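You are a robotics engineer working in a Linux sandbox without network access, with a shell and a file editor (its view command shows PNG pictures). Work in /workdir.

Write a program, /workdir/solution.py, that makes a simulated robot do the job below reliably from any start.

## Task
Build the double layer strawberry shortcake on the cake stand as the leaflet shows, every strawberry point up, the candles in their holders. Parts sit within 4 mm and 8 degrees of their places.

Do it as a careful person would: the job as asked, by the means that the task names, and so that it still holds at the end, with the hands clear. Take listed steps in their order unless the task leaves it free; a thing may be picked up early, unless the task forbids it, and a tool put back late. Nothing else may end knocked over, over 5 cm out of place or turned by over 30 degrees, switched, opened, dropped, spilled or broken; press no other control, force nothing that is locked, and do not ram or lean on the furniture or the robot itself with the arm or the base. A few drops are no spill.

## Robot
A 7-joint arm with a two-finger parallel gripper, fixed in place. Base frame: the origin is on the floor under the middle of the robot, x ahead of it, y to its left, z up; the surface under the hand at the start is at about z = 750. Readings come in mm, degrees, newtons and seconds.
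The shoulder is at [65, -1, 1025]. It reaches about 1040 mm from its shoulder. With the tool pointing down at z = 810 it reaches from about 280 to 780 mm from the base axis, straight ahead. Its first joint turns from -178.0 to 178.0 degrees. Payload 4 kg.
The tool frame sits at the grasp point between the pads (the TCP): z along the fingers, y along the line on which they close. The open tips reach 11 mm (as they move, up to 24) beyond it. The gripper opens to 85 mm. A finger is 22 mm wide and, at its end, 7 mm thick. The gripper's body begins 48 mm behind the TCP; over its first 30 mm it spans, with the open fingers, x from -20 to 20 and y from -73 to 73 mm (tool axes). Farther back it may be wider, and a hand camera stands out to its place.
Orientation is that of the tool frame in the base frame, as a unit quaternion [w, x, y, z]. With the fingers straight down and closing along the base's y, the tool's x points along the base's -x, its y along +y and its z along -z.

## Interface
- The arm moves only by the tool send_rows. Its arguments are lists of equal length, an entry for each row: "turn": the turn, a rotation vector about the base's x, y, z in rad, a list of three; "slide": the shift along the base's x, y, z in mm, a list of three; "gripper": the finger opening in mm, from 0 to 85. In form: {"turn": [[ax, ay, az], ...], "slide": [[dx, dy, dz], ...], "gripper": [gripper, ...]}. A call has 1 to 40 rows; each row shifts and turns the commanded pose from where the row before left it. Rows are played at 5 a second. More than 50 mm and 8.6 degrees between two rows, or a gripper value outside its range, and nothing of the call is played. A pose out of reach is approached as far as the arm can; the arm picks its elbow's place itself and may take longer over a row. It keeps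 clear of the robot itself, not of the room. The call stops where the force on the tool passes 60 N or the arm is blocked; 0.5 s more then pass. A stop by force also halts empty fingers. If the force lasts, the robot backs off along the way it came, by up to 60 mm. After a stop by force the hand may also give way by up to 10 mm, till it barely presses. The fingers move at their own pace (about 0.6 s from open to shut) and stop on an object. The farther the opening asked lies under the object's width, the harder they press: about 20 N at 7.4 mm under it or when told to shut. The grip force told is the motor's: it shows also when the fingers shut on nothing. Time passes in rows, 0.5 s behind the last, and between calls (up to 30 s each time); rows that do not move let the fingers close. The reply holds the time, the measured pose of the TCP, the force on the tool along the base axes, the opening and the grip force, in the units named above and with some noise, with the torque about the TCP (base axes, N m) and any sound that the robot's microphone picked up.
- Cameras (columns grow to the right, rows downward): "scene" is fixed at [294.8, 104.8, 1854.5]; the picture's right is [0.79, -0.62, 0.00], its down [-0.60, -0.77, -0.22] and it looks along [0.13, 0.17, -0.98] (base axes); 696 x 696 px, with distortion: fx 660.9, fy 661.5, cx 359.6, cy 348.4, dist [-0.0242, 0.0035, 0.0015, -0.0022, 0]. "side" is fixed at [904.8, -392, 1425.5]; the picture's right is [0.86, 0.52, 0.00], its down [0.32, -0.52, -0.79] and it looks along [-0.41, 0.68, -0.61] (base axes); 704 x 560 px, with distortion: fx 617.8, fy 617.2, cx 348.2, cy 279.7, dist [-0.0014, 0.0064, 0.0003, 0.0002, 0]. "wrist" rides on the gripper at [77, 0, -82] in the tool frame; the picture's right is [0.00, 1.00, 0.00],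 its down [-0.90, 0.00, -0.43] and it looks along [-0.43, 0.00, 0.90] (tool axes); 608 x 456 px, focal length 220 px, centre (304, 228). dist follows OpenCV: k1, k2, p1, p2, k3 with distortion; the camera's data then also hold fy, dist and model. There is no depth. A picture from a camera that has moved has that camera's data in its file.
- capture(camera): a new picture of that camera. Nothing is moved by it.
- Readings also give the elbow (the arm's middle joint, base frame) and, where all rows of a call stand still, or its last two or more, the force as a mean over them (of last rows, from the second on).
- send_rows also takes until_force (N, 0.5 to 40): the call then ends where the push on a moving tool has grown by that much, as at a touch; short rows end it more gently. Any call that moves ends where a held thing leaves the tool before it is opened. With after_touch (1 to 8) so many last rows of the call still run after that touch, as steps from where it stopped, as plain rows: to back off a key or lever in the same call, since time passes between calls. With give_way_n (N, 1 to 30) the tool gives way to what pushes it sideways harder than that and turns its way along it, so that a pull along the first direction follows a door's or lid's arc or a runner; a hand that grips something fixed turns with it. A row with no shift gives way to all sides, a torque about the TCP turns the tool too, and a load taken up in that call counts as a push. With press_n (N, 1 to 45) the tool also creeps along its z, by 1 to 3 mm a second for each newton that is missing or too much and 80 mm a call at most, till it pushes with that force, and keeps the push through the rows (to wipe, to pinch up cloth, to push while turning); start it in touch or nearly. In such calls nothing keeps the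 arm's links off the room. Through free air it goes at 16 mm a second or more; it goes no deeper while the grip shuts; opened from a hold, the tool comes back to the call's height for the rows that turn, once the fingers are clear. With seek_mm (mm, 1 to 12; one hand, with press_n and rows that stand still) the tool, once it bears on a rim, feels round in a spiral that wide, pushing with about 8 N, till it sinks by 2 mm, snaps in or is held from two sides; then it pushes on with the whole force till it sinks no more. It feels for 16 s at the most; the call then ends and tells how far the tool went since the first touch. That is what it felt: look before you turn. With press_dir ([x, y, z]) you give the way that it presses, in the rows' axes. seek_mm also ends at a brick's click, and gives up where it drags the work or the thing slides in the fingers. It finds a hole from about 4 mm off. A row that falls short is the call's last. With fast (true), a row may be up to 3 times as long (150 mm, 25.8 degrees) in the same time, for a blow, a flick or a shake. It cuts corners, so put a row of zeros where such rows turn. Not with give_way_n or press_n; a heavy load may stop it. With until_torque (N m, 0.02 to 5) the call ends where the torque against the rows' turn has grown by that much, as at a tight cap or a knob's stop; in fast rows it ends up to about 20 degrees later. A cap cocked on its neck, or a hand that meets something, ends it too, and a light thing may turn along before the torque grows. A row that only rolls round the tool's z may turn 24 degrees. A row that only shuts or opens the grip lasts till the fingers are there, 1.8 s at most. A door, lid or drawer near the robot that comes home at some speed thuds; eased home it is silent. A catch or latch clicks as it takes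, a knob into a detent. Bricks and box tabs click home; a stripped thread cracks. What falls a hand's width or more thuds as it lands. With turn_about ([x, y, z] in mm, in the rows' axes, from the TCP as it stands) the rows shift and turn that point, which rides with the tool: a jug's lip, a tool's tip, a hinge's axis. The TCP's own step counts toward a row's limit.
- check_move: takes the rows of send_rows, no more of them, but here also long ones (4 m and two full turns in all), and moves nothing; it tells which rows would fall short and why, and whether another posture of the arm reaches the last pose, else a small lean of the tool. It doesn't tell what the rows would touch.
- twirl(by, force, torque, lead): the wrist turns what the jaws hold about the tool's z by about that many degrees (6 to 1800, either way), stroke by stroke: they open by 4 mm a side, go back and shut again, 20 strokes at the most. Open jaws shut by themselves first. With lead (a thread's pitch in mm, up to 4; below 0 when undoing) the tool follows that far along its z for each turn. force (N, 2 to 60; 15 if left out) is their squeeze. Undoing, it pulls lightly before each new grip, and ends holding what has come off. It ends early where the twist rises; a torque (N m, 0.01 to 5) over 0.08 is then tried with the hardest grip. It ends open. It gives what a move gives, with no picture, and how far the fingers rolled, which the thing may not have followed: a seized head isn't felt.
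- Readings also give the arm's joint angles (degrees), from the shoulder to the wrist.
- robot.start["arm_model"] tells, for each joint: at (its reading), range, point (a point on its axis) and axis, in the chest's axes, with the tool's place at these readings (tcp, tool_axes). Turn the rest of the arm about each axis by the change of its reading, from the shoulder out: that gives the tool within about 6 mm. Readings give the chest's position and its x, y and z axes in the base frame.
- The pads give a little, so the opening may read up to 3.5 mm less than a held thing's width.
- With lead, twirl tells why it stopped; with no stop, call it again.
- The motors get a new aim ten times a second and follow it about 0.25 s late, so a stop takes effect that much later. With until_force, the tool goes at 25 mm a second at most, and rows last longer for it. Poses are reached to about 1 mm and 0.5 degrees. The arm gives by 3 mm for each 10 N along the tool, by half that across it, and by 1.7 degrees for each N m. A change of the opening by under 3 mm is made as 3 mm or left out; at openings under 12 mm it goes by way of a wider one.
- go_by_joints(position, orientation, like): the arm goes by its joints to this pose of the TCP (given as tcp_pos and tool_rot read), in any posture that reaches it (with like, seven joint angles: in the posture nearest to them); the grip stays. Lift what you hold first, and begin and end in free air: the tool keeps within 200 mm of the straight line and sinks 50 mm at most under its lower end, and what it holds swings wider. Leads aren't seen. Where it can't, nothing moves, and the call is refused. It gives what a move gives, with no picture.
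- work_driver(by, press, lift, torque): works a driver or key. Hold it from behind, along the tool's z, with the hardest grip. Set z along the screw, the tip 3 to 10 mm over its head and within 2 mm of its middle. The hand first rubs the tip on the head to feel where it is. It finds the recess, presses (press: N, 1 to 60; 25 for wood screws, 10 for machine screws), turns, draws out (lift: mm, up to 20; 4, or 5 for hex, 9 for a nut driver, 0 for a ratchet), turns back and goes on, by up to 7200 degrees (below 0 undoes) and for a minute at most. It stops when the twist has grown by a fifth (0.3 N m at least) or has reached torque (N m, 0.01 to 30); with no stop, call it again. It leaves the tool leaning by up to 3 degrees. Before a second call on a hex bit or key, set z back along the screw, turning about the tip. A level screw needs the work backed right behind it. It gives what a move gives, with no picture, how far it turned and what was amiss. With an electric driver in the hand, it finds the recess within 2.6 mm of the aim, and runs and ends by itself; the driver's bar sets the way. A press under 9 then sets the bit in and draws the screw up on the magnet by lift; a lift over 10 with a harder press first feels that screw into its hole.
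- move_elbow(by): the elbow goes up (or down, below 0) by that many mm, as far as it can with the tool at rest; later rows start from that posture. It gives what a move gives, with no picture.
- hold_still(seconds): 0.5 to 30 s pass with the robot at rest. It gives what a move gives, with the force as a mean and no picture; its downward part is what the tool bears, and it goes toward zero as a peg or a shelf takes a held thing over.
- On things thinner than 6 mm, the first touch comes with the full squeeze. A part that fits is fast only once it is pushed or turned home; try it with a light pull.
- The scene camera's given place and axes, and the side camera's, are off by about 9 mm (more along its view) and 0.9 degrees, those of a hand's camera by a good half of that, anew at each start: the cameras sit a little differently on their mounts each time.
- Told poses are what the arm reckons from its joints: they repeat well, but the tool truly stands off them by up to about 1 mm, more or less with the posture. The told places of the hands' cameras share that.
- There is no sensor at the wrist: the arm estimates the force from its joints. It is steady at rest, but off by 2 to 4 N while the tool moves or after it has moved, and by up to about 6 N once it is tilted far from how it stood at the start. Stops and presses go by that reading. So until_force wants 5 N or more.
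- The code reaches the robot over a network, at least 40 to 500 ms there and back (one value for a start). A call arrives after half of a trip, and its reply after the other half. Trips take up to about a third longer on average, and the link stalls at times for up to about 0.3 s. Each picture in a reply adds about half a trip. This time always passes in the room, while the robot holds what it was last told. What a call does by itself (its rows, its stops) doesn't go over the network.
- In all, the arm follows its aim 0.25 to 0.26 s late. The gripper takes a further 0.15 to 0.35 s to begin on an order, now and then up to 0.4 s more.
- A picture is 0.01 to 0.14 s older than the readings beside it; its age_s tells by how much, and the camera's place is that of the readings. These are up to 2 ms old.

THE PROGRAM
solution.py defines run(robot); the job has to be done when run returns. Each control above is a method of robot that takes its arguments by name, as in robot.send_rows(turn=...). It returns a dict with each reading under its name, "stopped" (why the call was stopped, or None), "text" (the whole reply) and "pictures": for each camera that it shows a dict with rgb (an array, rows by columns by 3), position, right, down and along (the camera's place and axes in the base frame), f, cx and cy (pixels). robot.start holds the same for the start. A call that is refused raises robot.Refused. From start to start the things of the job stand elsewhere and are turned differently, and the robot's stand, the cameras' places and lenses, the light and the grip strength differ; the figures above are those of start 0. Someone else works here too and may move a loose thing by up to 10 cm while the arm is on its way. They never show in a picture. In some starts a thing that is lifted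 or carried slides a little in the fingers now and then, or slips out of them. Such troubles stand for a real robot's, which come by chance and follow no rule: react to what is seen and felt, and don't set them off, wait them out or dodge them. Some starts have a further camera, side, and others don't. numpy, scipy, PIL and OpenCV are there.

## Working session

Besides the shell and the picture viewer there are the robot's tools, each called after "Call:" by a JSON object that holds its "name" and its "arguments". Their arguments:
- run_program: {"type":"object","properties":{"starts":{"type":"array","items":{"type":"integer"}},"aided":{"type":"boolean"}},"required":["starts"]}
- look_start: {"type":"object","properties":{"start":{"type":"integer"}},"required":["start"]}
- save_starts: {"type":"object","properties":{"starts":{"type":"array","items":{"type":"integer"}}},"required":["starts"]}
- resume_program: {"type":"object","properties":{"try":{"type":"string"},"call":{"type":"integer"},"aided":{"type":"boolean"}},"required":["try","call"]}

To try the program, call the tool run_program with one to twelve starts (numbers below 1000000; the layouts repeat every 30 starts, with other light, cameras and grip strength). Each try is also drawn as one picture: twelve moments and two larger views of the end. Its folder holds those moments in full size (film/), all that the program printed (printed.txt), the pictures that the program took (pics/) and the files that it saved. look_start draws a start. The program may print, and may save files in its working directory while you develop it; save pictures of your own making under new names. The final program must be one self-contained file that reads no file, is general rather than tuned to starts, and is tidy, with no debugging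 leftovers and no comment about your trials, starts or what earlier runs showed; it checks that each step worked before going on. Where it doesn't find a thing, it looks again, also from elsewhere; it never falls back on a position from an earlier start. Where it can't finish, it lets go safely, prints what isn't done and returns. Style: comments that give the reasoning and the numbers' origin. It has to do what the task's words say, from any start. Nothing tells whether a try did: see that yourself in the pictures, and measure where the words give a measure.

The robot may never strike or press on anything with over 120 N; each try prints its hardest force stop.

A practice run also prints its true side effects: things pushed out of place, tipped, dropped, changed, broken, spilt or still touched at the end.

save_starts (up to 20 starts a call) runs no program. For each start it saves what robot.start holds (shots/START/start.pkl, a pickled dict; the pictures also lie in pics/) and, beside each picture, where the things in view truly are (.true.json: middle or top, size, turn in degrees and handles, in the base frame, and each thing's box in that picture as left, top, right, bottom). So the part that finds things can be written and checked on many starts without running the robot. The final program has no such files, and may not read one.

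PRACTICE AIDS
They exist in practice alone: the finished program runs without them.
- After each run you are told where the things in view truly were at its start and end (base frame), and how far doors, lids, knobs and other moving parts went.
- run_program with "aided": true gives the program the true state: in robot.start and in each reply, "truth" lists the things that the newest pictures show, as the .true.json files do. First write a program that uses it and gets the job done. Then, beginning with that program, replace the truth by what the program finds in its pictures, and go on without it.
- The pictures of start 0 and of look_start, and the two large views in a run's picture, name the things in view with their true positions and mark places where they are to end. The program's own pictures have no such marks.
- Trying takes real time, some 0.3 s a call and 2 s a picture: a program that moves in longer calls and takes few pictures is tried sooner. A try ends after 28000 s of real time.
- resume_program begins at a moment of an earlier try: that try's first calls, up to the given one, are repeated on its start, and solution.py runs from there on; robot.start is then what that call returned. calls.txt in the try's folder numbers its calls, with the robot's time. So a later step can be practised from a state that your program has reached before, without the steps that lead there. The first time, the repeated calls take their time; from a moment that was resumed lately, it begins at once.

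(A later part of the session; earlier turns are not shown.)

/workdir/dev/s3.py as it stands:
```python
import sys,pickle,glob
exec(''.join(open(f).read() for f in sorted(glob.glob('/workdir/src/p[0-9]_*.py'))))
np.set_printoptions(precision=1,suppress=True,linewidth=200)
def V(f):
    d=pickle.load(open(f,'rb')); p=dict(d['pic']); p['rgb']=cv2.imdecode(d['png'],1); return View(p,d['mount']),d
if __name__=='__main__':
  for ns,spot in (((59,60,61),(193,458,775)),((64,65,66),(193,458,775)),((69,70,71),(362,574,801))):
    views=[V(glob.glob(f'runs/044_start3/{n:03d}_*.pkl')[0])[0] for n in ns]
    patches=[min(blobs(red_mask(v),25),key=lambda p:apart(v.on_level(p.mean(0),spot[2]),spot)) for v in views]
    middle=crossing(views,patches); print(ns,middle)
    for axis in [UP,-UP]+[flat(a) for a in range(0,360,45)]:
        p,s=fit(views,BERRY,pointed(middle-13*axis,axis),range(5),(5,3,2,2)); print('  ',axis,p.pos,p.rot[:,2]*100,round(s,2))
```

```bash
cd /workdir; tail -c 900 src/p6_job.py; cat src/p3_vision.py; cat dev/wrap.py; cat mk.sh; cat dev/score.py
```

```text
    hand.move(Pose(at(hand.pose.pos, max(hand.pose.pos[2], self.board + 280)), hand.pose.rot))


def run(robot):
    job = Job(robot)
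    steps = [('finding the parts', job.survey), ('the bottom layer', job.place_bottom),
             ('the eight lower berries', job.lay_lower_berries), ('the top layer', job.place_top),
             ('the six upper berries', job.lay_upper_berries), ('the candles', job.place_candles),
             ('the last check', job.check_cake)]
    for k, (_, step) in enumerate(steps):
        try:
            step()
        except (Trouble, robot.Refused) as trouble:
            print(f'Stopped, as {trouble}. Not done:', ', '.join(name for name, _ in steps[k:]))
            break
    else:
        print('The cake is built.')
    try:
        job.let_go()
    except (Trouble, robot.Refused) as trouble:
        print(f'The hand could not be taken away, as {trouble}.')
class View:
    """A picture and its camera. `mount` corrects the told camera pose, in the camera's axes."""

    def __init__(self, picture, mount=np.zeros(6)):
        axes = np.column_stack([picture['right'], picture['down'], picture['along']])
        self.told = Pose(np.array(picture['position'], float), Rotation.from_matrix(axes).as_matrix())
        self.camera = varied(self.told, mount)
        self.focal = np.array([picture['f'], picture.get('fy', picture['f'])])
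        # The told centre counts from the corner of the first pixel, arrays from its middle.
        self.centre = np.array([picture['cx'], picture['cy']]) - .5
        self.rgb = cv2.GaussianBlur(picture['rgb'].astype(np.float32), (0, 0), .7)
        # Ratios of colours are differences of logarithms; the offset calms the grain in the dark.
        self.log = np.log(self.rgb + 10)

    def project(self, points, camera=None):
        camera = self.camera if camera is None else camera
        local = (points - camera.pos) @ camera.rot
        return local[..., :2] / np.maximum(local[..., 2:], 1.) * self.focal + self.centre

    def ray(self, pixel):
        return self.camera.rot @ np.append((pixel - self.centre) / self.focal, 1.)

    def on_level(self, pixel, z):
        ray = self.ray(pixel)
        return self.camera.pos + ray * (z - self.camera.pos[2]) / ray[2]

    def shows(self, pixels, margin=2):
        size = np.array(self.rgb.shape[1::-1])
        return np.all((pixels >= margin) & (pixels < size - 1 - margin), axis=-1)


def sample(image, pixels):
    """The image's values at an array (rows, columns, 2) of pixels."""
    return cv2.remap(image, pixels.astype(np.float32), None, cv2.INTER_LINEAR, borderMode=cv2.BORDER_REPLICATE)


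def outline(view, part, pose):
    """Evenly spread points on a part's outline, in the body's frame, and their outward normals in the picture."""
    pixels = view.project(placed(pose, part.cloud))
    corner = cv2.convexHull(pixels.astype(np.float32), returnPoints=False).ravel()
    corner = np.append(corner, corner[0])
    sides = np.diff(pixels[corner], axis=0)
    length = np.linalg.norm(sides, axis=1) + 1e-9
    ends = np.cumsum(length)
    along = np.linspace(0, ends[-1], int(np.clip(ends[-1] / 2.5, 20, 160)), endpoint=False)
    k = np.searchsorted(ends, along)
    rest = ((ends[k] - along) / length[k])[:, None]
    points = part.cloud[corner[k]] * rest + part.cloud[corner[k + 1]] * (1 - rest)
    return points, sides[k, ::-1] * [1, -1] / length[k, None]


Edges = namedtuple('Edges', 'view points normals pixels weights')


def find_edges(view, shape, pose, reach):
    """For each point of the outline, the strongest step of colour within `reach` pixels across it."""
    offsets = np.arange(-reach - 1, reach + 1.01, .5)
    middles = offsets[1:-1]
    found = []
    for part in shape:
        points, normals = outline(view, part, pose)
        pixels = view.project(placed(pose, points))
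        profile = sample(view.rgb, pixels[:, None] + normals[:, None] * offsets[:, None])
        step = profile[:, :-2] - profile[:, 2:]
        step = np.linalg.norm(step, axis=2) if part.contrast is None else np.maximum(step @ part.contrast, 1e-6)
        best = middles[np.argmax(step * np.exp(-.5 * (middles / reach) ** 2), axis=1)]
        step = step * (abs(middles - best[:, None]) <= 1.5)
        height = step.max(axis=1)
        crest = np.maximum(step - .5 * height[:, None], 0) + 1e-9
        # Faint steps count less; 3 grey levels a pixel is about the cameras' grain.
        weights = np.minimum(height / max(np.median(height), 3.), 1.) * view.shows(pixels)
        found.append((points, normals, pixels + normals * (crest @ middles / crest.sum(axis=1))[:, None], weights))
    return Edges(view, *map(np.concatenate, zip(*found)))


def edge_gaps(edges, pose, camera=None):
    """How many pixels each found edge lies inside the body's outline."""
    return ((edges.view.project(placed(pose, edges.points), camera) - edges.pixels) * edges.normals).sum(axis=1)


def fit(views, shape, pose, free, reaches=(6, 3, 2)):
    """Moves a shape's outline onto the edges in the pictures. `free` lists the entries of `varied`
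    that may change. Returns the pose and the share of the outline that then lies on an edge."""
    basis = np.eye(6)[list(free)]
    for reach in reaches:
        found = [find_edges(view, shape, pose, reach) for view in views]
        weights = np.concatenate([edges.weights for edges in found])

        def gaps(x):
            return np.concatenate([edge_gaps(edges, varied(pose, x @ basis)) for edges in found])

        # The faint pull toward no change keeps a freedom that the pictures do not show at rest.
        x = least_squares(lambda x: np.append(weights * gaps(x), .02 * x), np.zeros(len(basis)),
                          loss='cauchy', f_scale=reach / 4, max_nfev=15).x
        share = np.mean(weights * (abs(gaps(x)) < 1))
        pose = varied(pose, x @ basis)
    return pose, share


def blobs(mask, least):
    """The pixels of each patch of the mask that has at least so many."""
    labels, _ = ndimage.label(ndimage.binary_fill_holes(mask))
    found = []
    for k, box in enumerate(ndimage.find_objects(labels)):
        rows, columns = np.nonzero(labels[box] == k + 1)
        if len(rows) >= least:
            found.append(np.column_stack([columns + box[1].start, rows + box[0].start]))
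    return found


def find_discs(view, mix, z, radius, around, span):
    """Level discs whose `mix` of log colours is higher than that of their surroundings, the clearest
    first, as (contrast, centre). The contrast must hold three quarters of the way round, which
    the corners of the leaflet and the links of the arm do not manage."""
    cell = 4
    steps = np.arange(-span - radius, span + radius, cell)
    grid = np.dstack([*np.meshgrid(steps + around[0], steps + around[1]), np.full((len(steps),) * 2, z)])
    pixels = view.project(grid)
    plan = ndimage.gaussian_filter(sample(view.log @ np.float32(mix), pixels), 1.)

    def beside(angle, distance):
        return np.roll(plan, -np.round(flat(angle, distance / cell)[1::-1]).astype(int), axis=(0, 1))

    falls = [beside(a, radius - 12) - beside(a, radius + 12) for a in range(0, 360, 15)]
    score = np.quantile(falls, .25, axis=0) + .1 * np.mean(falls, axis=0)
    score *= view.shows(pixels) & (np.linalg.norm(grid[..., :2] - around[:2], axis=2) < span)
    peaks = (score == ndimage.maximum_filter(score, int(2 * radius / cell))) & (score > .1)
    return sorted(zip(score[peaks], grid[peaks]), key=lambda disc: -disc[0])


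def fit_layer(view, shape, guess, period):
    """Fits a level layer that is within 2 cm of the guess and turned any way. `period` is the
    turn after which it looks the same."""
    slopes = np.dstack([cv2.Sobel(view.log, -1, *order) for order in ((1, 0), (0, 1))])
    strength = ndimage.gaussian_filter(np.sqrt(np.linalg.norm(slopes, axis=2)), 1.)
    strength -= ndimage.gaussian_filter(strength, 5.)
    steps = np.arange(-21, 22, 3.)
    shifts = np.array([[x, y, 0] for x in steps for y in steps])
    trials = []
    for turn in np.arange(-period / 2, period / 2, 2.5):
        pose = standing(guess.pos, yaw_of(guess) + turn)
        points = placed(pose, np.concatenate([outline(view, part, pose)[0] for part in shape]))
        scores = sample(strength, view.project(points + shifts[:, None])).mean(axis=1)
        trials.append((scores.max(), shifted(pose, shifts[scores.argmax()])))
    return fit([view], shape, max(trials, key=lambda trial: trial[0])[1], (0, 1, 2, 5), (4, 3, 2))


def pinkness(view):
    """log(R B / G G): about 0 for wood, cream and steel, 0.5 to 0.9 for the candles, over 1 for the
    berries and under -0.6 for the holders. The median takes out the camera's colour cast."""
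    pink = view.log @ np.float32([1, -2, 1])
    return pink - np.median(pink)


def red_mask(view):
    """Berries are the only things both pinker than a candle and twice as red as blue."""
    red = (pinkness(view) > .6) & (view.log[..., 0] - view.log[..., 2] > .75)
    return ndimage.binary_opening(ndimage.binary_fill_holes(red), iterations=2)


def pink_mask(view):
    pink = (pinkness(view) > .35) & (view.log[..., 0] - view.log[..., 2] < .9) & (view.rgb[..., 0] > 60)
    return pink & ~ndimage.binary_dilation(red_mask(view), iterations=4)


def covered(view, shape, spots):
    """The pixels of things that stand at these spots, with a margin of three."""
    mask = np.zeros(view.rgb.shape[:2], np.uint8)
    for spot in spots:
        pixels = view.project(spot + shape[0].cloud)
        if view.shows(pixels).any():
            cv2.fillConvexPoly(mask, cv2.convexHull(np.clip(pixels, -2000, 2000).round().astype(np.int32)), 1)
    return ndimage.binary_dilation(mask, iterations=3)


def crossing(views, patches):
    """The point that is nearest to the rays through the middles of the patches."""
    rays = [view.ray(patch.mean(axis=0)) for view, patch in zip(views, patches)]
    across = [np.eye(3) - np.outer(ray, ray) / (ray @ ray) for ray in rays]
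    return np.linalg.solve(sum(across), sum(a @ view.camera.pos for a, view in zip(across, views)))


def fit_stray_berry(views, patches):
    """Tries the berry standing, lying in eight directions and upside down, and keeps the best fit.
    Its outline is nearly round from any side, so a close call goes to standing, as most do."""
    middle = crossing(views, patches)
    axes = [UP, -UP] + [flat(azimuth) for azimuth in range(0, 360, 45)]
    return max((fit(views, BERRY, pointed(middle - 13 * axis, axis), range(5), (5, 3, 2, 2)) for axis in axes),
               key=lambda fitted: fitted[1] + .07 * (tilt_of(fitted[0]) < 12))


def fit_stray_candle(views, patches):
    """The candle lies in the plane through each camera and the long axis of its patch. Its ends are
    shaped alike, so the wick has to tell which is the top."""
    planes = []
    for view, patch in zip(views, patches):
        middle = patch.mean(axis=0)
        _, spread, axes = np.linalg.svd(patch - middle, full_matrices=False)
        planes.append(np.cross(view.ray(middle), view.ray(middle + axes[0] * (spread[0] - spread[1]))))
    axis = np.linalg.svd(planes)[2][-1]
    middle = crossing(views, patches)
    # Where an end is hidden, the middle of the patch is not that of the candle.
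    pose, share = max((fit(views, CANDLE, pointed(middle - half * axis, axis), range(5)) for half in (34, 24, 44)),
                      key=lambda fitted: fitted[1])

    def wick(candle):   # how much the line 2 to 6 mm beyond the top differs from both its sides
        total = 0.
        for view in views:
            pixels = view.project(placed(candle, np.outer(np.linspace(70.5, 74.5, 9), UP)))
            along = pixels[-1] - pixels[0]
            across = 2.5 * along[::-1] * [1, -1] / (np.linalg.norm(along) + 1e-9)
            left, line, right = sample(view.log, np.array([pixels - across, pixels, pixels + across])).mean(axis=2)
            total += np.sqrt(np.maximum((line - left) * (line - right), 0)).mean()
        return total

    return max(pose, pointed(placed(pose, 68.5 * UP), -pose.rot[:, 2]), key=wick), share


# `area` is the least that counts as such a thing in a picture, in square mm: a third of a berry,
# and a fifth of a candle. `radius` is the height of its middle when it lies.
Kind = namedtuple('Kind', 'name shape mask area radius fit')
BERRIES = Kind('berry', BERRY, red_mask, 210., 13., fit_stray_berry)
CANDLES = Kind('candle', CANDLE, pink_mask, 100., 4., fit_stray_candle)


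def calibrate(views, board):
    """Finds how the hand camera sits on its mount, from berries that stand on the board and were seen
    from many sides. Returns that and the berries' places."""
    spots, sightings = [], []
    for view in views:
        for patch in blobs(red_mask(view), 50):
            spot = at(view.on_level(patch.mean(axis=0), board + 13), board)
            pose, share = fit([view], BERRY, standing(spot), (0, 1, 2), (4, 2))
            if share > .7 and view.shows(patch, 4).all() and abs(pose.pos[2] - board) < 40:
                # The berries stand 7 cm apart, and the uncorrected camera errs by less than 3 cm.
                if all(apart(spot, other) > 30 for other in spots):
                    spots.append(spot)
                k = np.argmin([apart(spot, other) for other in spots])
                sightings.append((k, find_edges(view, BERRY, pose, 2)))
    if len(sightings) < 2 * len(spots) or len(spots) < 6:
        return None

    def gaps(x):
        return np.concatenate([edges.weights * edge_gaps(edges, standing(at(x[6 + 2 * k:], board)),
                                                         varied(edges.view.told, x[:6])) for k, edges in sightings])

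    x = np.append(np.zeros(6), np.array(spots)[:, :2])
    for loss in ('soft_l1', 'cauchy'):   # the second one lets go of a berry that was moved meanwhile
        x = least_squares(gaps, x, loss=loss, f_scale=.5, x_scale='jac', max_nfev=40).x
    if np.median(abs(gaps(x))) > .5:
        return None
    return x[:6], [at(spot, board) for spot in x[6:].reshape(-1, 2)]




# ---- development wrapper ----
import pickle, sys, traceback
np.set_printoptions(precision=1,suppress=True,linewidth=200)
def LOG(*a): open('log.txt','a').write(' '.join(str(x) for x in a)+'\n')
def caller():
    f=sys._getframe(2)
    while f and (f.f_code.co_name in ('look','look_down','follow','move','travel','rise','settle','grip','release','wait','mean_squeeze','w','<listcomp>','swing','lookouts','<lambda>','<genexpr>','wrapped') ): f=f.f_back
    return f.f_code.co_name
class Proxy:
    def __init__(s,robot): s.r=robot; s.start=robot.start; s.Refused=robot.Refused; s.n=0; s.state=robot.start; s.truth=robot.start.get('truth',[]); s.calls=0
    def capture(s,camera):
        r=s.r.capture(camera=camera); s.n+=1; s.calls+=1; pic=dict(r['pictures'][camera]); pic['rgb']=None; tag=caller(); s.truth=r.get('truth',[])
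        pickle.dump(dict(pic=pic,truth=s.truth,mount=JOB.mount,board=JOB.board,state={k:v for k,v in s.state.items() if k not in('pictures','truth','arm_model')},png=cv2.imencode('.png',r['pictures'][camera]['rgb'])[1]),open(f'{s.n:03d}_{tag}.pkl','wb'))
        LOG(f"#{s.n} c{s.calls} t{s.state['time']:.0f} {tag}",s.state['tcp_pos'],f"w{s.state['width']}/{s.state['grip_force']}",'F',s.state['force'])
        return r
    def __getattr__(s,n):
        def call(**k):
            s.calls+=1; r=getattr(s.r,n)(**k)
            if 'tcp_pos' in r: s.state=r
            if r.get('stopped'): LOG('  STOP',caller(),r['stopped'][:60],r['tcp_pos'],r['width'],r['grip_force'])
            elif n=='hold_still' or n=='send_rows' and not np.any(k['slide']): LOG('  grip',caller(),round(k.get('gripper',[-1])[0],1),f"-> {r['width']}/{r['grip_force']}",'Fz',r['force'][2])
            return r
        return call
_fit=fit; DEPTH=[0]
def fit(views,shape,pose,free,*a,**k):
    p,s=_fit(views,shape,pose,free,*a,**k); who=sys._getframe(1).f_code.co_name
    name={id(v):n for n,v in globals().items() if n in('STAND','BOTTOM','TOP','BERRY','CANDLE','CANDLE_END','CANDLE_TOP')}.get(id(shape),'TOP' if len(shape)>9 else 'BOTTOM')
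    if who not in ('calibrate','fit_layer') and not who.startswith('<'):
        key={'STAND':'stand','BOTTOM':'bottom','TOP':'top','BERRY':'straw'}.get(name,'?'); c=p.pos+p.rot[:,2]*{'STAND':15,'BOTTOM':-3.5,'TOP':-12,'BERRY':15}.get(name,0)
        T=[t for t in PROXY.truth if key in t['name']]; o=''
        if T:
            t=min(T,key=lambda t:np.linalg.norm(c-t['centre'])); o=f"| vs truth {c-t['centre']} tilt {t['tilt']}"+(f" yaw {t['yaw']}" if key in('top','bottom') else '')
        LOG(f'    fit {who} {name}',p.pos,'moved',p.pos-pose.pos,f'yaw {yaw_of(p):.1f} tilt {tilt_of(p):.1f} share {s:.2f}',o)
    return p,s
_init=Job.__init__
def init(self,robot):
    global JOB; JOB=self; _init(self,robot)
Job.__init__=init
def traced(name):
    f=getattr(Job,name)
    def wrapped(self,*a,**k):
        if name in SAVE: pickle.dump({k:(tuple(v) if isinstance(v,Pose) else v) for k,v in vars(self).items() if k not in('robot','hand')}|{'opening':self.hand.opening},open(f'state_{PROXY.calls:03d}_{name}.pk','wb'))
        LOG('>',name,f"c{PROXY.calls} t{PROXY.state['time']:.0f}",*((a[0].rot@a[1],a[2]) if name=='nudge' else ()))
        try: r=f(self,*a,**k)
        except Trouble as e: LOG('  RAISE',name,repr(e)); raise
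        if name in('nudge','inspect','feel_candle') and r is not None: LOG('  =',name,r.pos,f'yaw {yaw_of(r):.1f} axis',r.rot[:,2]*100,[(t['centre'],t['yaw'],t['tilt']) for t in PROXY.truth if np.linalg.norm(t['centre']-r.pos)<25])
        if name=='place_berry': LOG('  = error',round(r[1],2))
        if name=='survey': LOG('  mount',self.mount,'board',round(self.board,1),'strength',self.strength,len(self.loose['berry']),np.array(self.loose['candle']).tolist())
        return r
    setattr(Job,name,wrapped)
SAVE=('place_bottom','place_top','place_candle','fill')
for n in SAVE+('survey','place_berry','recover_berry','nudge','inspect','put_on_tin','feel_candle','pick_lying_candle','insert_candle','check_berries','pinch_holder','check_cake'):
    if hasattr(Job,n): traced(n)
def restore(job,path):
    d=pickle.load(open(path,'rb')); job.hand.opening=d.pop('opening')
    for k,v in d.items(): setattr(job,k,Pose(*v) if isinstance(v,tuple) else v)
_run=run
def run(robot):
    global PROXY; PROXY=Proxy(robot)
    try: (globals().get('experiment') or _run)(PROXY)
    except Exception: LOG(traceback.format_exc()); raise
#!/bin/bash
# ./mk.sh [dev [experiment]]
cd /workdir; cat src/p[0-9]_*.py > solution.py
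if [ -n "$1" ]; then cat dev/wrap.py >> solution.py; fi
if [ -n "$2" ]; then cat dev/$2.py >> solution.py; fi
python -c "import ast;exec(open('solution.py').read())"
import pickle,glob,sys,numpy as np,re
def flat(a,r): return r*np.array([np.cos(np.radians(a)),np.sin(np.radians(a))])
def state(fs):
    "latest truth of each place"
    out={}
    for f in fs:
        T=pickle.load(open(f,'rb')).get('truth') or []
        st=[t for t in T if 'stand' in t['name']]
        if st: out['stand']=st[0]
        if 'stand' not in out: continue
        c=np.array(out['stand']['centre'][:2]); h=out['stand']['yaw']
        for t in T:
            p=np.array(t['centre'][:2]); z=t['centre'][2]
            if 'sponge' in t['name']: out[t['name'][:3]]=(p-c,t['yaw']-h,t['tilt'],z)
            if 'straw' in t['name']:
                for key,z0,n,r in (('L',840,8,76),('U',911,6,72)):
                    d=[p-c-flat(h+360/n*k,r) for k in range(n)]; k=int(np.argmin(np.linalg.norm(d,axis=1)))
                    if abs(z-z0)<5 and np.linalg.norm(d[k])<20: out[key+str(k)]=(d[k],t['tilt'],z)
    return out
for r in sys.argv[1:]:
    fs=sorted(glob.glob(r+'/[0-9]*.pkl')); cut=[k for k,f in enumerate(fs) if 'pinch_holder' in f]
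    a=state(fs[:cut[0]+1]) if cut else {}; b=state(fs); log=open(r+'/log.txt').read()
    f=lambda s,k,n:' '.join((f'{np.linalg.norm(s[k+str(j)][0]):.1f}'+(f'/{s[k+str(j)][1]}' if s[k+str(j)][1] else '')) if k+str(j) in s else '-' for j in range(n))
    print(r[5:],'bot',b['bot'][:2],'top',b['top'][:3],'str',re.findall(r'strength (\S+)',log),'nudges',log.count('> nudge'),'raise',log.count('RAISE'),'stop',log.count('STOP'))
    print('    before',f(a,'L',8),'| after',f(b,'L',8),'| upper',f(b,'U',6))
```

```bash
cd /workdir; cat dev/e11.py; cat dev/sub.py; cat dev/s6.py; ls dev; ls runs | tail -30
```

```text
def experiment(robot):
    job=Job(robot); hand=job.hand; job.survey(); LOG('CARRY S',job.strength)
    c=job.loose['candle'][0]; grasp=Pose(c+(CANDLE_GRIP+14)*UP,pointing(azimuth_of(job.top.pos)))
    job.travel(shifted(grasp,55*UP),22.); hand.move(grasp,70.); hand.settle(grasp)
    for order in (7.2,6.6,6.0,5.4,4.8,6.0,5.4,4.8,3.):
        hand.grip(order,1); o=f'{order} {hand.width}/{hand.squeeze}'
        for k in range(3): hand.wait(.5); o+=f' {hand.width}/{hand.squeeze}'
        LOG('CARRY',o); hand.grip(16,1)
    hand.rise(60)
def sub(path,a,b):
    path='/workdir/src/'+{'1':'p1_geometry','2':'p2_kit','3':'p3_vision','4':'p4_hand','5':'p5_bench','6':'p6_job'}[path]+'.py' if len(path)==1 else path
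    s=open(path).read(); assert s.count(a)==1,(path,a,s.count(a)); open(path,'w').write(s.replace(a,b))
exec(open('dev/s3.py').read().split("if __name__")[0])
import re
from multiprocessing import Pool
def one(r):
    log=open(r+'/log.txt').read(); out=[]
    for m in re.finditer(r'#(\d+) .*find_layer.*\n.*TOP \[(.*?)\].*?yaw (\S+)|CARRY \d \S+ (\S+ \S+) (?:DROPPED )?\S+ (\S+)|grip (?:pinch_holder|exp2|carry_top) (\S+) -> (\S+)',log):
        if m[4]: out.append(f'({m[4]} {m[5]})'); continue
        if m[6]:
            if float(m[7].split('/')[0])<20: out.append(f"{m[6]+':' if m[6]!='-1' else ''}{m[7]}")
            continue
        v,d=V(glob.glob(f'{r}/{int(m[1]):03d}_*.pkl')[0]); pose=standing(list(map(float,m[2].split())),float(m[3])); P=[];Q=[]
        for k in range(6):
            p,s=fit([v],[TOP[6+k],TOP[12+k]],pose,(0,1),(4,2)); P.append(RINGS[k][:2]); Q.append(((placed(p,RINGS[k])-pose.pos)@pose.rot)[:2])
        P=np.array(P);Q=np.array(Q); sv=np.linalg.svd(np.linalg.lstsq(P,Q-Q.mean(0),rcond=None)[0])[1]
        s=f'*{100*(1-sv[1]/sv[0]):.1f}'
        if not out or out[-1][0]!='*': out.append(s)
        else: out[-1]=s
    return r[5:]+' '+' '.join(out)
with Pool(8) as p: print('\n'.join(p.map(one,sys.argv[1:])))
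ba0.py
cal1.py
cal2.py
cal3.py
cal4.py
car.sh
col.py
common.py
crop.py
dent.py
dent2.py
dent3.py
dent4.py
dim1.py
dim2.py
dim3.py
dim4.py
ds.py
e1.py
e10.py
e11.py
e2.py
e3.py
e4.py
e5.py
e6.py
e7.py
e8.py
e9.py
f1.py
fw.py
g1.py
g2.py
g3.py
geo.py
he0.npy
leaf.py
leafplane.npy
lib0.py
lib1.py
m1.py
m2.py
m3.py
m4.py
m5.py
mont.py
mount.pkl
mount2.pkl
mount_lin.pkl
mount_lin2.pkl
mount_log.pkl
mount_nrm.pkl
nud.py
reach.py
rect.py
s1.py
s2.py
s3.py
s4.py
s5.py
s6.py
score.py
shapes0.py
sub.py
t1.py
t10.py
t11.py
t12.py
t13.py
t14.py
t15.py
t16.py
t2.py
t20.py
t21.py
t22.py
t23.py
t24.py
t25.py
t27.py
t28.py
t29.py
t3.py
t30.py
t31.py
t32.py
t33.py
t34.py
t35.py
t36.py
t4.py
t5.py
t6.py
t7.py
t8.py
t9.py
tin.py
tin2.py
v1.py
wrap.py
058_start17
058_start5
059_start11
059_start5
060_start1
060_start11
060_start13
060_start17
060_start4
060_start5
060_start7
060_start8
061_start1
061_start11
061_start17
061_start4
061_start5
061_start8
062_start1
062_start11
062_start18
062_start4
062_start5
063_start10
063_start18
063_start3
064_start1
064_start11
064_start18
064_start5
```

```bash
cd /workdir; diff dev/e9.py dev/e10.py; python dev/s6.py runs/062_* runs/063_*
```

```text
1c1
< MODE='T'
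---
> K={626.9: 10.0, 647.9: 9.5, 922.7: 8.7}
3,44c3,10
<     try: exp2(robot)
<     except Exception: LOG(traceback.format_exc())
< def ramp(k,a,b): return (1-np.cos(np.pi*np.clip((k-a)/(b-a),0,1)))/2
< def exp2(robot):
<     job=Job(robot); hand=job.hand; job.survey(); job.draw_bottom(job.goal_of(job.bottom,job.board+DISH_HEIGHT+38,45))
<     job.bottom=job.find_layer(BOTTOM,job.bottom,45,[job.board+DISH_HEIGHT+38])
<     on_cake=job.bottom.pos[2]+PEAK_HEIGHT+LAYER_THICKNESS; levels=[on_cake,job.tins[1][2]+38,job.board+38]; home=job.top
<     for rep in range(3):
<         job.top=job.find_layer(TOP,job.top,120,levels)
<         LOG('CARRY strain',strain(job))
<         if rep==2: break
<         back=job.top.pos[2]==on_cake
<         goal=home if back else standing(at(job.bottom.pos,on_cake),yaw_of(job.goal_of(job.top,on_cake,120)))
<         if MODE=='R':
<             H=45.; azimuth=facing(yaw_of(job.top)+180,job.top.pos,120)-90; own=azimuth-yaw_of(job.top); rot=pointing(own+90,11)
<             grasp=Pose(flat(own,26.5)+flat(own+90,2)+3.8*UP-TIP*rot[:,2],rot)
<         else:
<             H=48.; azimuth=facing(yaw_of(job.top)+90,job.top.pos,120); own=azimuth-yaw_of(job.top); rot=pointing(own,11)
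<             grasp=Pose(flat(own,28.5)+4.1*UP-TIP*rot[:,2],rot)
<         job.travel(shifted(chain(job.top,grasp),25*UP),26.)
<         job.top,_=_fit([job.look()],TOP,job.top,(0,1,5),(4,2)); start=job.top
<         hand.move(chain(start,grasp),50.); hand.settle(chain(start,grasp))
<         edge=83. if back else TIN_RADIUS+(start.pos-job.tins[1])@flat(azimuth); land=62. if back else 83.
<         up=[chain(shifted(rolled(start,azimuth,edge,H*s),(min(1,4*s)+10*max(0,3*s-2)**2)*UP),grasp) for s in ease(10)]
<         az2=azimuth+wrap(yaw_of(goal)-yaw_of(start))
<         down=[chain(shifted(rolled(goal,az2,land,H*(1-s)),(5-4.5*s)*UP),grasp) for s in np.append(0,ease(11))]
<         a,b=up[-1],down[0]; peak=max(a.pos[2],b.pos[2])+20; mid=[]
<         for k in range(1,17):
<             p=between(a,b,ramp(k,0,12) if back else ramp(k,3,15)); z=a.pos[2]+(peak-a.pos[2])*ramp(k,0,4 if back else 7)+(b.pos[2]-peak)*ramp(k,9 if back else 12,16)
<             mid.append(Pose(at(p.pos,z),p.rot))
<         order=np.interp(job.strength,(20,28),(10.2,11.1))
<         hand.grip(order,1); t0=hand.readings['time']; o=f'{hand.width}/{hand.squeeze}'; hand.confirm=hand.holds
<         try: hand.follow(up+mid+down[1:])
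<         except Dropped: o+=' DROPPED'
<         o+=f" t{hand.readings['time']-t0:.1f} {hand.width}/{hand.squeeze} F{hand.readings['force']}"
<         hand.release(26); hand.wait(1.5); hand.move(backed(hand.pose,30),60.); job.look_down(hand.pose.pos,120.)
<         T=[t for t in PROXY.truth if 'top' in t['name']]
<         if T: o+=f" err {(np.array(T[0]['centre'])-placed(goal,-12*UP))@spin(UP,az2)} yaw {wrap(T[0]['yaw']-yaw_of(goal),120):.0f} tilt {T[0]['tilt']} size {T[0]['size']}"
<         LOG('CARRY',rep,f'S{job.strength} o{order:.1f}',o)
<         if 'DROPPED' in o: break
<         job.top=goal if 'DROPPED' not in o else standing(at(hand.pose.pos,goal.pos[2]),yaw_of(goal))
< 
---
>     job=Job(robot); hand=job.hand; job.survey(); f=robot.start['pictures']['scene']['f']; order=K[min(K,key=lambda k:abs(k-f))]
>     lv=[job.tins[1][2]+38]; job.top=job.find_layer(TOP,job.top,120,lv); LOG('CARRY strain',strain(job))
>     azimuth=facing(yaw_of(job.top)+90,job.top.pos,120); own=azimuth-yaw_of(job.top); rot=pointing(own,11)
>     grasp=Pose(flat(own,26)+3.7*UP-TIP*rot[:,2],rot)
>     job.travel(shifted(chain(job.top,grasp),25*UP),26.); hand.move(chain(job.top,grasp),50.); hand.settle(chain(job.top,grasp))
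>     hand.grip(order,1); o=f'{order} {hand.width}/{hand.squeeze}'
>     for k in range(8): hand.wait(1.); o+=f' {hand.width}/{hand.squeeze}'
>     LOG('CARRY',o); hand.release(26); hand.wait(1.5); hand.move(backed(hand.pose,30),60.); job.look_down(job.top.pos); LOG('CARRY strain',strain(job)); hand.wait(30); LOG('CARRY strain',strain(job))
48c14
<         p,s=_fit([v],[TOP[6+k],TOP[12+k]],job.top,(0,1),(4,2)); P.append(RINGS[k][:2]); Q.append(((placed(p,RINGS[k])-job.top.pos)@job.top.rot)[:2])
---
>         p,s=_fit([v],[TOP[6+k],TOP[12+k]],job.top,(0,1),(8,4,2)); P.append(RINGS[k][:2]); Q.append(((placed(p,RINGS[k])-job.top.pos)@job.top.rot)[:2])
062_start1 *0.7 10.8:14.4/12.1 (o10.8 14.4/12.1 12.7/6.5) *0.4 10.8:14.4/13.0 (o10.8 14.4/13.0 12.7/7.7) *0.4
062_start11 *0.5 11.1:13.6/20.0 (o11.1 13.6/20.0 12.1/6.5) *4.7 11.1:13.6/19.8 (o11.1 13.6/19.8 12.1/6.4) *4.8
062_start18 *0.6 10.2:12.8/11.0 (o10.2 12.8/11.0 12.0/7.2) *4.0 10.2:12.8/10.3 (o10.2 12.8/10.3 12.0/7.8) *3.6
062_start4 *0.5 11.1:13.0/10.3 (o11.1 13.0/10.3 11.9/7.4) *3.6 11.1:13.7/15.0 (o11.1 13.7/15.0 12.2/6.6) *3.7
062_start5 *0.3 10.2:14.4/12.2 (o10.2 14.4/12.2 12.3/7.9) *0.2 10.2:14.7/10.6 (o10.2 14.7/10.6 12.9/6.3) *0.4
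063_start10 *0.5
063_start18 *0.6
063_start3 *0.5
```

```bash
cd /workdir; ls runs/062_start1 | head -40; for r in 057 058 059 060 061 062; do echo == $r; grep -h "CARRY [0-9]" runs/${r}_*/log.txt | cut -c1-170; done
```

```text
001_overview.pkl
002_calibrate_camera.pkl
003_calibrate_camera.pkl
004_calibrate_camera.pkl
005_calibrate_camera.pkl
006_calibrate_camera.pkl
007_calibrate_camera.pkl
008_find_layer.pkl
009_find_stand.pkl
010_find_layer.pkl
011_draw_bottom.pkl
012_find_layer.pkl
013_find_layer.pkl
014_strain.pkl
015_exp2.pkl
016_exp2.pkl
017_find_layer.pkl
018_strain.pkl
019_exp2.pkl
020_exp2.pkl
021_find_layer.pkl
022_strain.pkl
calls.txt
film
film.png
log.txt
pics
printed.txt
solution.py
== 057
== 058
== 059
== 060
CARRY 0 S25.5 o11.3 14.4/10.3 t8.4 13.2/5.3 F[1.0, -1.3, 4.3] err [-0.9  4.3  1.1] yaw -7 tilt 0 size [195.0, 195.0, 53.0]
CARRY 1 S25.5 o11.3 14.4/10.3 t8.7 12.7/4.4 F[-0.6, -1.0, 1.4] err [-2.4  4.3 -0.1] yaw -6 tilt 0 size [195.0, 195.0, 53.0]
CARRY 2 S25.5 o11.3 14.4/10.6 t8.4 12.7/5.1 F[2.5, -1.0, 2.0] err [0.  4.1 1.1] yaw -7 tilt 0 size [195.0, 195.0, 53.0]
CARRY 0 S33.0 o11.6 14.1/18.6 DROPPED t5.3 12.1/0.0 F[-1.4, -0.4, 3.6] err [200.1 157.  -67.4] yaw 14 tilt 0 size [195.0, 195.0, 53.0]
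CARRY 0 S33.0 o11.6 14.1/14.0 t11.9 12.5/6.3 F[-0.3, -0.3, 2.2] err [-0.3  3.7  1.2] yaw -8 tilt 0 size [195.0, 195.0, 53.0]
CARRY 1 S33.0 o11.6 14.4/14.5 t9.0 12.2/5.1 F[-0.8, 0.5, -0.7] err [-1.4  5.8  1. ] yaw -7 tilt 0 size [195.0, 195.0, 53.0]
CARRY 2 S33.0 o11.6 14.4/14.1 t11.1 12.2/5.7 F[-0.9, 3.8, 1.1] err [0.7 3.5 1.2] yaw -8 tilt 0 size [195.0, 195.0, 53.0]
CARRY 0 S32.7 o11.6 14.0/18.4 t10.2 12.4/4.6 F[-0.6, 1.6, 3.4] err [ 0.1  4.1 -0.4] yaw -7 tilt 0 size [195.0, 195.0, 53.0]
CARRY 1 S32.7 o11.6 14.0/18.4 DROPPED t4.7 11.2/0.1 F[-1.6, -1.0, 0.1] err [-257.1 -129.8   66.4] yaw -24 tilt 0 size [195.0, 195.0, 53.0]
CARRY 0 S28.2 o11.6 14.0/15.5 DROPPED t10.5 11.2/0.0 F[0.0, 0.0, 0.8] err [-1.7  2.  -3.7] yaw -8 tilt 0 size [195.0, 195.0, 53.0]
CARRY 0 S17.0 o10.7 14.4/10.9 t8.5 12.3/4.9 F[-3.0, -0.1, 1.9] err [-0.5  3.5  1.5] yaw -7 tilt 0 size [195.0, 195.0, 53.0]
CARRY 1 S17.0 o10.7 14.4/10.8 t8.9 12.3/4.6 F[1.2, 1.3, 2.7] err [-2.2  4.2  0.3] yaw -6 tilt 0 size [195.0, 195.0, 53.0]
CARRY 2 S17.0 o10.7 14.4/8.9 t8.5 12.9/4.6 F[-1.6, -0.4, 2.9] err [-1.7  2.8  1.5] yaw -7 tilt 0 size [195.0, 195.0, 53.0]
CARRY 0 S30.2 o11.6 14.4/13.1 t10.4 12.0/4.9 F[-0.1, 0.7, 4.1] err [-0.1  4.8 -0.2] yaw -7 tilt 0 size [195.0, 195.0, 53.0]
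CARRY 1 S30.2 o11.6 14.1/17.3 t8.6 12.0/5.0 F[0.5, -1.2, 3.0] err [ 0.7  3.2 -0.4] yaw -7 tilt 0 size [195.0, 195.0, 53.0]
CARRY 2 S30.2 o11.6 14.4/12.7 t8.5 12.0/6.3 F[-2.0, 1.7, 1.1] err [-0.3  3.8 -0.2] yaw -8 tilt 0 size [195.0, 195.0, 53.0]
CARRY 0 S31.5 o11.6 14.3/10.4 t8.4 12.7/4.8 F[-0.4, 0.9, 3.8] err [-1.3  3.7  0.2] yaw -7 tilt 0 size [195.0, 195.0, 53.0]
CARRY 1 S31.5 o11.6 14.3/11.3 t8.7 12.4/5.0 F[-2.1, 1.3, 0.9] err [-1.8  3.6  0. ] yaw -6 tilt 0 size [195.0, 195.0, 53.0]
CARRY 2 S31.5 o11.6 14.3/14.1 t10.6 11.9/4.8 F[-0.6, 1.5, 4.5] err [-1.3  3.7  0.2] yaw -8 tilt 0 size [195.0, 195.0, 53.0]
== 061
CARRY 0 S25.6 o11.2 14.4/11.4 t9.6 13.2/6.5 F[0.8, -0.8, 3.3] err [-6.2  0.4  1.2] yaw 2 tilt 0 size [195.0, 195.0, 53.0]
CARRY 1 S25.6 o11.2 14.4/11.6 t9.0 13.2/6.5 F[-2.0, -3.5, 4.4] err [-6.6  0.4  0. ] yaw 0 tilt 0 size [195.0, 195.0, 53.0]
CARRY 2 S25.6 o11.2 14.4/11.6 t9.0 12.7/6.4 F[0.3, -2.1, 2.9] err [-2.6  1.1  0.2] yaw -1 tilt 0 size [195.0, 195.0, 53.0]
CARRY 0 S33.0 o11.5 12.8/10.6 t10.1 12.3/4.9 F[-0.6, 0.6, 6.0] err [-4.9 -1.1 -0.4] yaw 1 tilt 0 size [195.0, 195.0, 53.0]
CARRY 1 S33.0 o11.5 12.3/7.4 t11.5 12.1/6.4 F[-1.3, -0.5, 2.6] err [-1.4  0.4 -0.6] yaw 1 tilt 0 size [195.0, 195.0, 53.0]
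CARRY 2 S33.0 o11.5 13.6/18.3 t8.8 12.3/6.4 F[-2.1, 0.2, 0.5] err [-1.3 -0.4 -0.4] yaw 0 tilt 0 size [195.0, 195.0, 53.0]
CARRY 0 S32.7 o11.5 14.0/20.0 t9.1 12.4/6.5 F[0.6, -0.6, 0.9] err [-0.4 -1.1 -0.5] yaw 0 tilt 0 size [195.0, 195.0, 53.0]
CARRY 1 S32.7 o11.5 14.0/15.5 t9.1 12.4/7.3 F[1.2, 0.2, -1.2] err [-2.2 -0.8 -0.7] yaw -1 tilt 0 size [195.0, 195.0, 53.0]
CARRY 2 S32.7 o11.5 13.6/15.2 t9.1 12.4/6.9 F[0.9, 0.2, -1.6] err [-1.1 -0.4 -0.5] yaw 0 tilt 0 size [195.0, 195.0, 53.0]
CARRY 0 S27.7 o11.5 14.4/14.8 t9.6 13.3/6.9 F[1.0, 0.7, 0.6] err [-8.   0.   0.4] yaw 0 tilt 0 size [195.0, 195.0, 53.0]
CARRY 1 S27.7 o11.5 14.0/13.5 t9.0 12.2/6.8 F[-3.2, -1.5, 2.2] err [-5.1  0.1  0.2] yaw -0 tilt 0 size [195.0, 195.0, 53.0]
CARRY 2 S27.7 o11.5 14.0/14.9 t9.1 12.2/6.4 F[1.5, -1.5, 3.3] err [-2.4  0.   0.4] yaw -1 tilt 0 size [195.0, 195.0, 53.0]
CARRY 0 S18.5 o10.6 14.7/9.9 t9.7 13.5/7.9 F[-1.6, -0.4, 3.8] err [-7.8  0.6  1.3] yaw 0 tilt 0 size [195.0, 195.0, 53.0]
CARRY 1 S18.5 o10.6 14.7/10.0 t9.1 13.2/6.4 F[-3.3, -1.1, 4.0] err [-8.2 -0.8  0.1] yaw 2 tilt 0 size [195.0, 195.0, 53.0]
CARRY 2 S18.5 o10.6 14.7/10.0 t9.3 13.2/6.3 F[-1.1, 1.1, 3.4] err [-4.9  0.6  0.3] yaw 1 tilt 0 size [195.0, 195.0, 53.0]
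CARRY 0 S31.5 o11.5 14.3/11.7 t9.4 12.7/6.4 F[-1.8, 0.5, 4.3] err [-6.  -0.8  0.3] yaw 2 tilt 0 size [195.0, 195.0, 53.0]
CARRY 1 S31.5 o11.5 14.3/13.9 t9.4 12.7/6.7 F[-4.1, -2.4, 3.2] err [-4.8  2.   0.1] yaw -2 tilt 0 size [195.0, 195.0, 53.0]
CARRY 2 S31.5 o11.5 14.3/12.4 t9.8 12.7/5.9 F[-0.4, 0.3, 4.0] err [-3.9 -0.1  0.3] yaw 2 tilt 0 size [195.0, 195.0, 53.0]
== 062
CARRY 0 S25.5 o10.8 14.4/12.1 t9.6 12.7/6.5 F[0.2, -1.3, 1.7] err [-1.  -0.8  1.1] yaw 2 tilt 0 size [195.0, 195.0, 53.0]
CARRY 1 S25.5 o10.8 14.4/13.0 t9.2 12.7/7.7 F[0.1, -2.8, 3.0] err [-1.5  0.4 -0.1] yaw 0 tilt 0 size [195.0, 195.0, 53.0]
CARRY 0 S33.8 o11.1 13.6/20.0 t10.0 12.1/6.5 F[-0.1, 0.3, 4.4] err [-4.9 -0.6 -0.3] yaw 1 tilt 0 size [195.0, 195.0, 53.0]
CARRY 1 S33.8 o11.1 13.6/19.8 t9.6 12.1/6.4 F[-1.4, -0.2, 1.1] err [-0.3  2.3 -0.5] yaw -4 tilt 0 size [195.0, 195.0, 53.0]
CARRY 0 S16.9 o10.2 12.8/11.0 t9.9 12.0/7.2 F[-1.4, 1.3, 1.1] err [-1.7 -0.4  1.1] yaw 1 tilt 0 size [195.0, 195.0, 53.0]
CARRY 1 S16.9 o10.2 12.8/10.3 t9.9 12.0/7.8 F[-0.6, -0.6, 0.6] err [-1.3  0.6 -0.1] yaw -1 tilt 0 size [195.0, 195.0, 53.0]
CARRY 0 S28.2 o11.1 13.0/10.3 t10.1 11.9/7.4 F[0.2, -1.8, -0.1] err [-3.9 -0.3  0.3] yaw 1 tilt 0 size [195.0, 195.0, 53.0]
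CARRY 1 S28.2 o11.1 13.7/15.0 t8.7 12.2/6.6 F[-1.2, -1.4, 3.5] err [-7.4  0.2  0.1] yaw 0 tilt 0 size [195.0, 195.0, 53.0]
CARRY 0 S16.8 o10.2 14.4/12.2 t9.9 12.3/7.9 F[-0.8, 0.0, 2.6] err [-1.   0.4  1.5] yaw 0 tilt 1 size [195.0, 195.0, 53.0]
CARRY 1 S16.8 o10.2 14.7/10.6 t9.6 12.9/6.3 F[-2.4, -1.8, 3.2] err [-5.1  0.3  0.3] yaw -1 tilt 0 size [195.0, 195.0, 53.0]
```

```bash
cd /workdir; for r in 061_start1 062_start1; do grep -n "grasp=Pose\|order=" runs/$r/solution.py; done; python dev/s6.py runs/061_*; grep -h -i "broken\|side effect" runs/06[123]_*/printed.txt | head
```

```text
1467:            grasp=Pose(flat(own,26.5)+flat(own+90,2)+3.8*UP-TIP*rot[:,2],rot)
1470:            grasp=Pose(flat(own,28.5)+4.1*UP-TIP*rot[:,2],rot)
1482:        order=np.interp(job.strength,(20,28),(10.6,11.5))
1469:            grasp=Pose(flat(own,26.5)+flat(own+90,2)+3.8*UP-TIP*rot[:,2],rot)
1472:            grasp=Pose(flat(own,28.5)+4.1*UP-TIP*rot[:,2],rot)
1484:        order=np.interp(job.strength,(20,28),(10.2,11.1))
061_start1 *0.6 11.2:14.4/11.4 (o11.2 14.4/11.4 13.2/6.5) *0.2 11.2:14.4/11.6 (o11.2 14.4/11.6 13.2/6.5) *0.6 11.2:14.4/11.6 (o11.2 14.4/11.6 12.7/6.4)
061_start11 *0.6 11.5:12.8/10.6 (o11.5 12.8/10.6 12.3/4.9) *4.0 11.5:12.3/7.4 12.1/6.3 (o11.5 12.3/7.4 12.1/6.4) *4.1 11.5:13.6/18.3 (o11.5 13.6/18.3 12.3/6.4)
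061_start17 *0.6 11.5:14.0/20.0 (o11.5 14.0/20.0 12.4/6.5) *1.0 11.5:14.0/15.5 (o11.5 14.0/15.5 12.4/7.3) *2.5 11.5:13.6/15.2 (o11.5 13.6/15.2 12.4/6.9)
061_start4 *0.5 11.5:14.4/14.8 (o11.5 14.4/14.8 13.3/6.9) *1.9 11.5:14.0/13.5 (o11.5 14.0/13.5 12.2/6.8) *1.7 11.5:14.0/14.9 (o11.5 14.0/14.9 12.2/6.4)
061_start5 *0.2 10.6:14.7/9.9 (o10.6 14.7/9.9 13.5/7.9) *0.2 10.6:14.7/10.0 (o10.6 14.7/10.0 13.2/6.4) *0.5 10.6:14.7/10.0 (o10.6 14.7/10.0 13.2/6.3)
061_start8 *0.6 11.5:14.3/11.7 (o11.5 14.3/11.7 12.7/6.4) *0.2 11.5:14.3/13.9 (o11.5 14.3/13.9 12.7/6.7) *0.4 11.5:14.3/12.4 (o11.5 14.3/12.4 12.7/5.9)
```

```bash
cd /workdir; for r in 055 056 057 058 059 060; do d=$(ls -d runs/${r}_* | head -1); echo == $r $(ls -d runs/${r}_* | wc -l); sed -n '1440,$p' $d/solution.py | grep -n "grasp *= *Pose\|order *=\|MODE *=\|^K=" | cut -c1-220; grep -h "CARRY" runs/${r}_*/log.txt | head -12 | cut -c1-200; done
```

```text
== 055 6
13:        grasp=Pose(flat(own,centre)+low*UP-TIP*rot[:,2],rot)
== 056 8
23:        grasp=Pose(flat(own,centre)+low*UP-TIP*rot[:,2],rot)
== 057 4
21:        grasp=Pose(flat(own,26)+flat(own+90,2)+3.8*UP-TIP*rot[:,2],rot)
== 058 3
20:    grasp=Pose(flat(own,26.5)+flat(own+90,2)+3.8*UP-TIP*rot[:,2],rot)
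== 059 2
20:    grasp=Pose(flat(own,14.5)+3.4*UP-TIP*rot[:,2],rot)
== 060 8
13:MODE='R'
26:        if MODE=='R':
28:            grasp=Pose(flat(own,26.5)+flat(own+90,2)+3.8*UP-TIP*rot[:,2],rot)
31:            grasp=Pose(flat(own,28.5)+4.1*UP-TIP*rot[:,2],rot)
43:        order=np.interp(job.strength,(20,28),(10.7,11.6))
CARRY 0 S25.5 o11.3 14.4/10.3 t8.4 13.2/5.3 F[1.0, -1.3, 4.3] err [-0.9  4.3  1.1] yaw -7 tilt 0 size [195.0, 195.0, 53.0]
CARRY 1 S25.5 o11.3 14.4/10.3 t8.7 12.7/4.4 F[-0.6, -1.0, 1.4] err [-2.4  4.3 -0.1] yaw -6 tilt 0 size [195.0, 195.0, 53.0]
CARRY 2 S25.5 o11.3 14.4/10.6 t8.4 12.7/5.1 F[2.5, -1.0, 2.0] err [0.  4.1 1.1] yaw -7 tilt 0 size [195.0, 195.0, 53.0]
CARRY 0 S33.0 o11.6 14.1/18.6 DROPPED t5.3 12.1/0.0 F[-1.4, -0.4, 3.6] err [200.1 157.  -67.4] yaw 14 tilt 0 size [195.0, 195.0, 53.0]
CARRY 0 S33.0 o11.6 14.1/14.0 t11.9 12.5/6.3 F[-0.3, -0.3, 2.2] err [-0.3  3.7  1.2] yaw -8 tilt 0 size [195.0, 195.0, 53.0]
CARRY 1 S33.0 o11.6 14.4/14.5 t9.0 12.2/5.1 F[-0.8, 0.5, -0.7] err [-1.4  5.8  1. ] yaw -7 tilt 0 size [195.0, 195.0, 53.0]
CARRY 2 S33.0 o11.6 14.4/14.1 t11.1 12.2/5.7 F[-0.9, 3.8, 1.1] err [0.7 3.5 1.2] yaw -8 tilt 0 size [195.0, 195.0, 53.0]
CARRY 0 S32.7 o11.6 14.0/18.4 t10.2 12.4/4.6 F[-0.6, 1.6, 3.4] err [ 0.1  4.1 -0.4] yaw -7 tilt 0 size [195.0, 195.0, 53.0]
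CARRY 1 S32.7 o11.6 14.0/18.4 DROPPED t4.7 11.2/0.1 F[-1.6, -1.0, 0.1] err [-257.1 -129.8   66.4] yaw -24 tilt 0 size [195.0, 195.0, 53.0]
CARRY 0 S28.2 o11.6 14.0/15.5 DROPPED t10.5 11.2/0.0 F[0.0, 0.0, 0.8] err [-1.7  2.  -3.7] yaw -8 tilt 0 size [195.0, 195.0, 53.0]
CARRY 0 S17.0 o10.7 14.4/10.9 t8.5 12.3/4.9 F[-3.0, -0.1, 1.9] err [-0.5  3.5  1.5] yaw -7 tilt 0 size [195.0, 195.0, 53.0]
CARRY 1 S17.0 o10.7 14.4/10.8 t8.9 12.3/4.6 F[1.2, 1.3, 2.7] err [-2.2  4.2  0.3] yaw -6 tilt 0 size [195.0, 195.0, 53.0]
```

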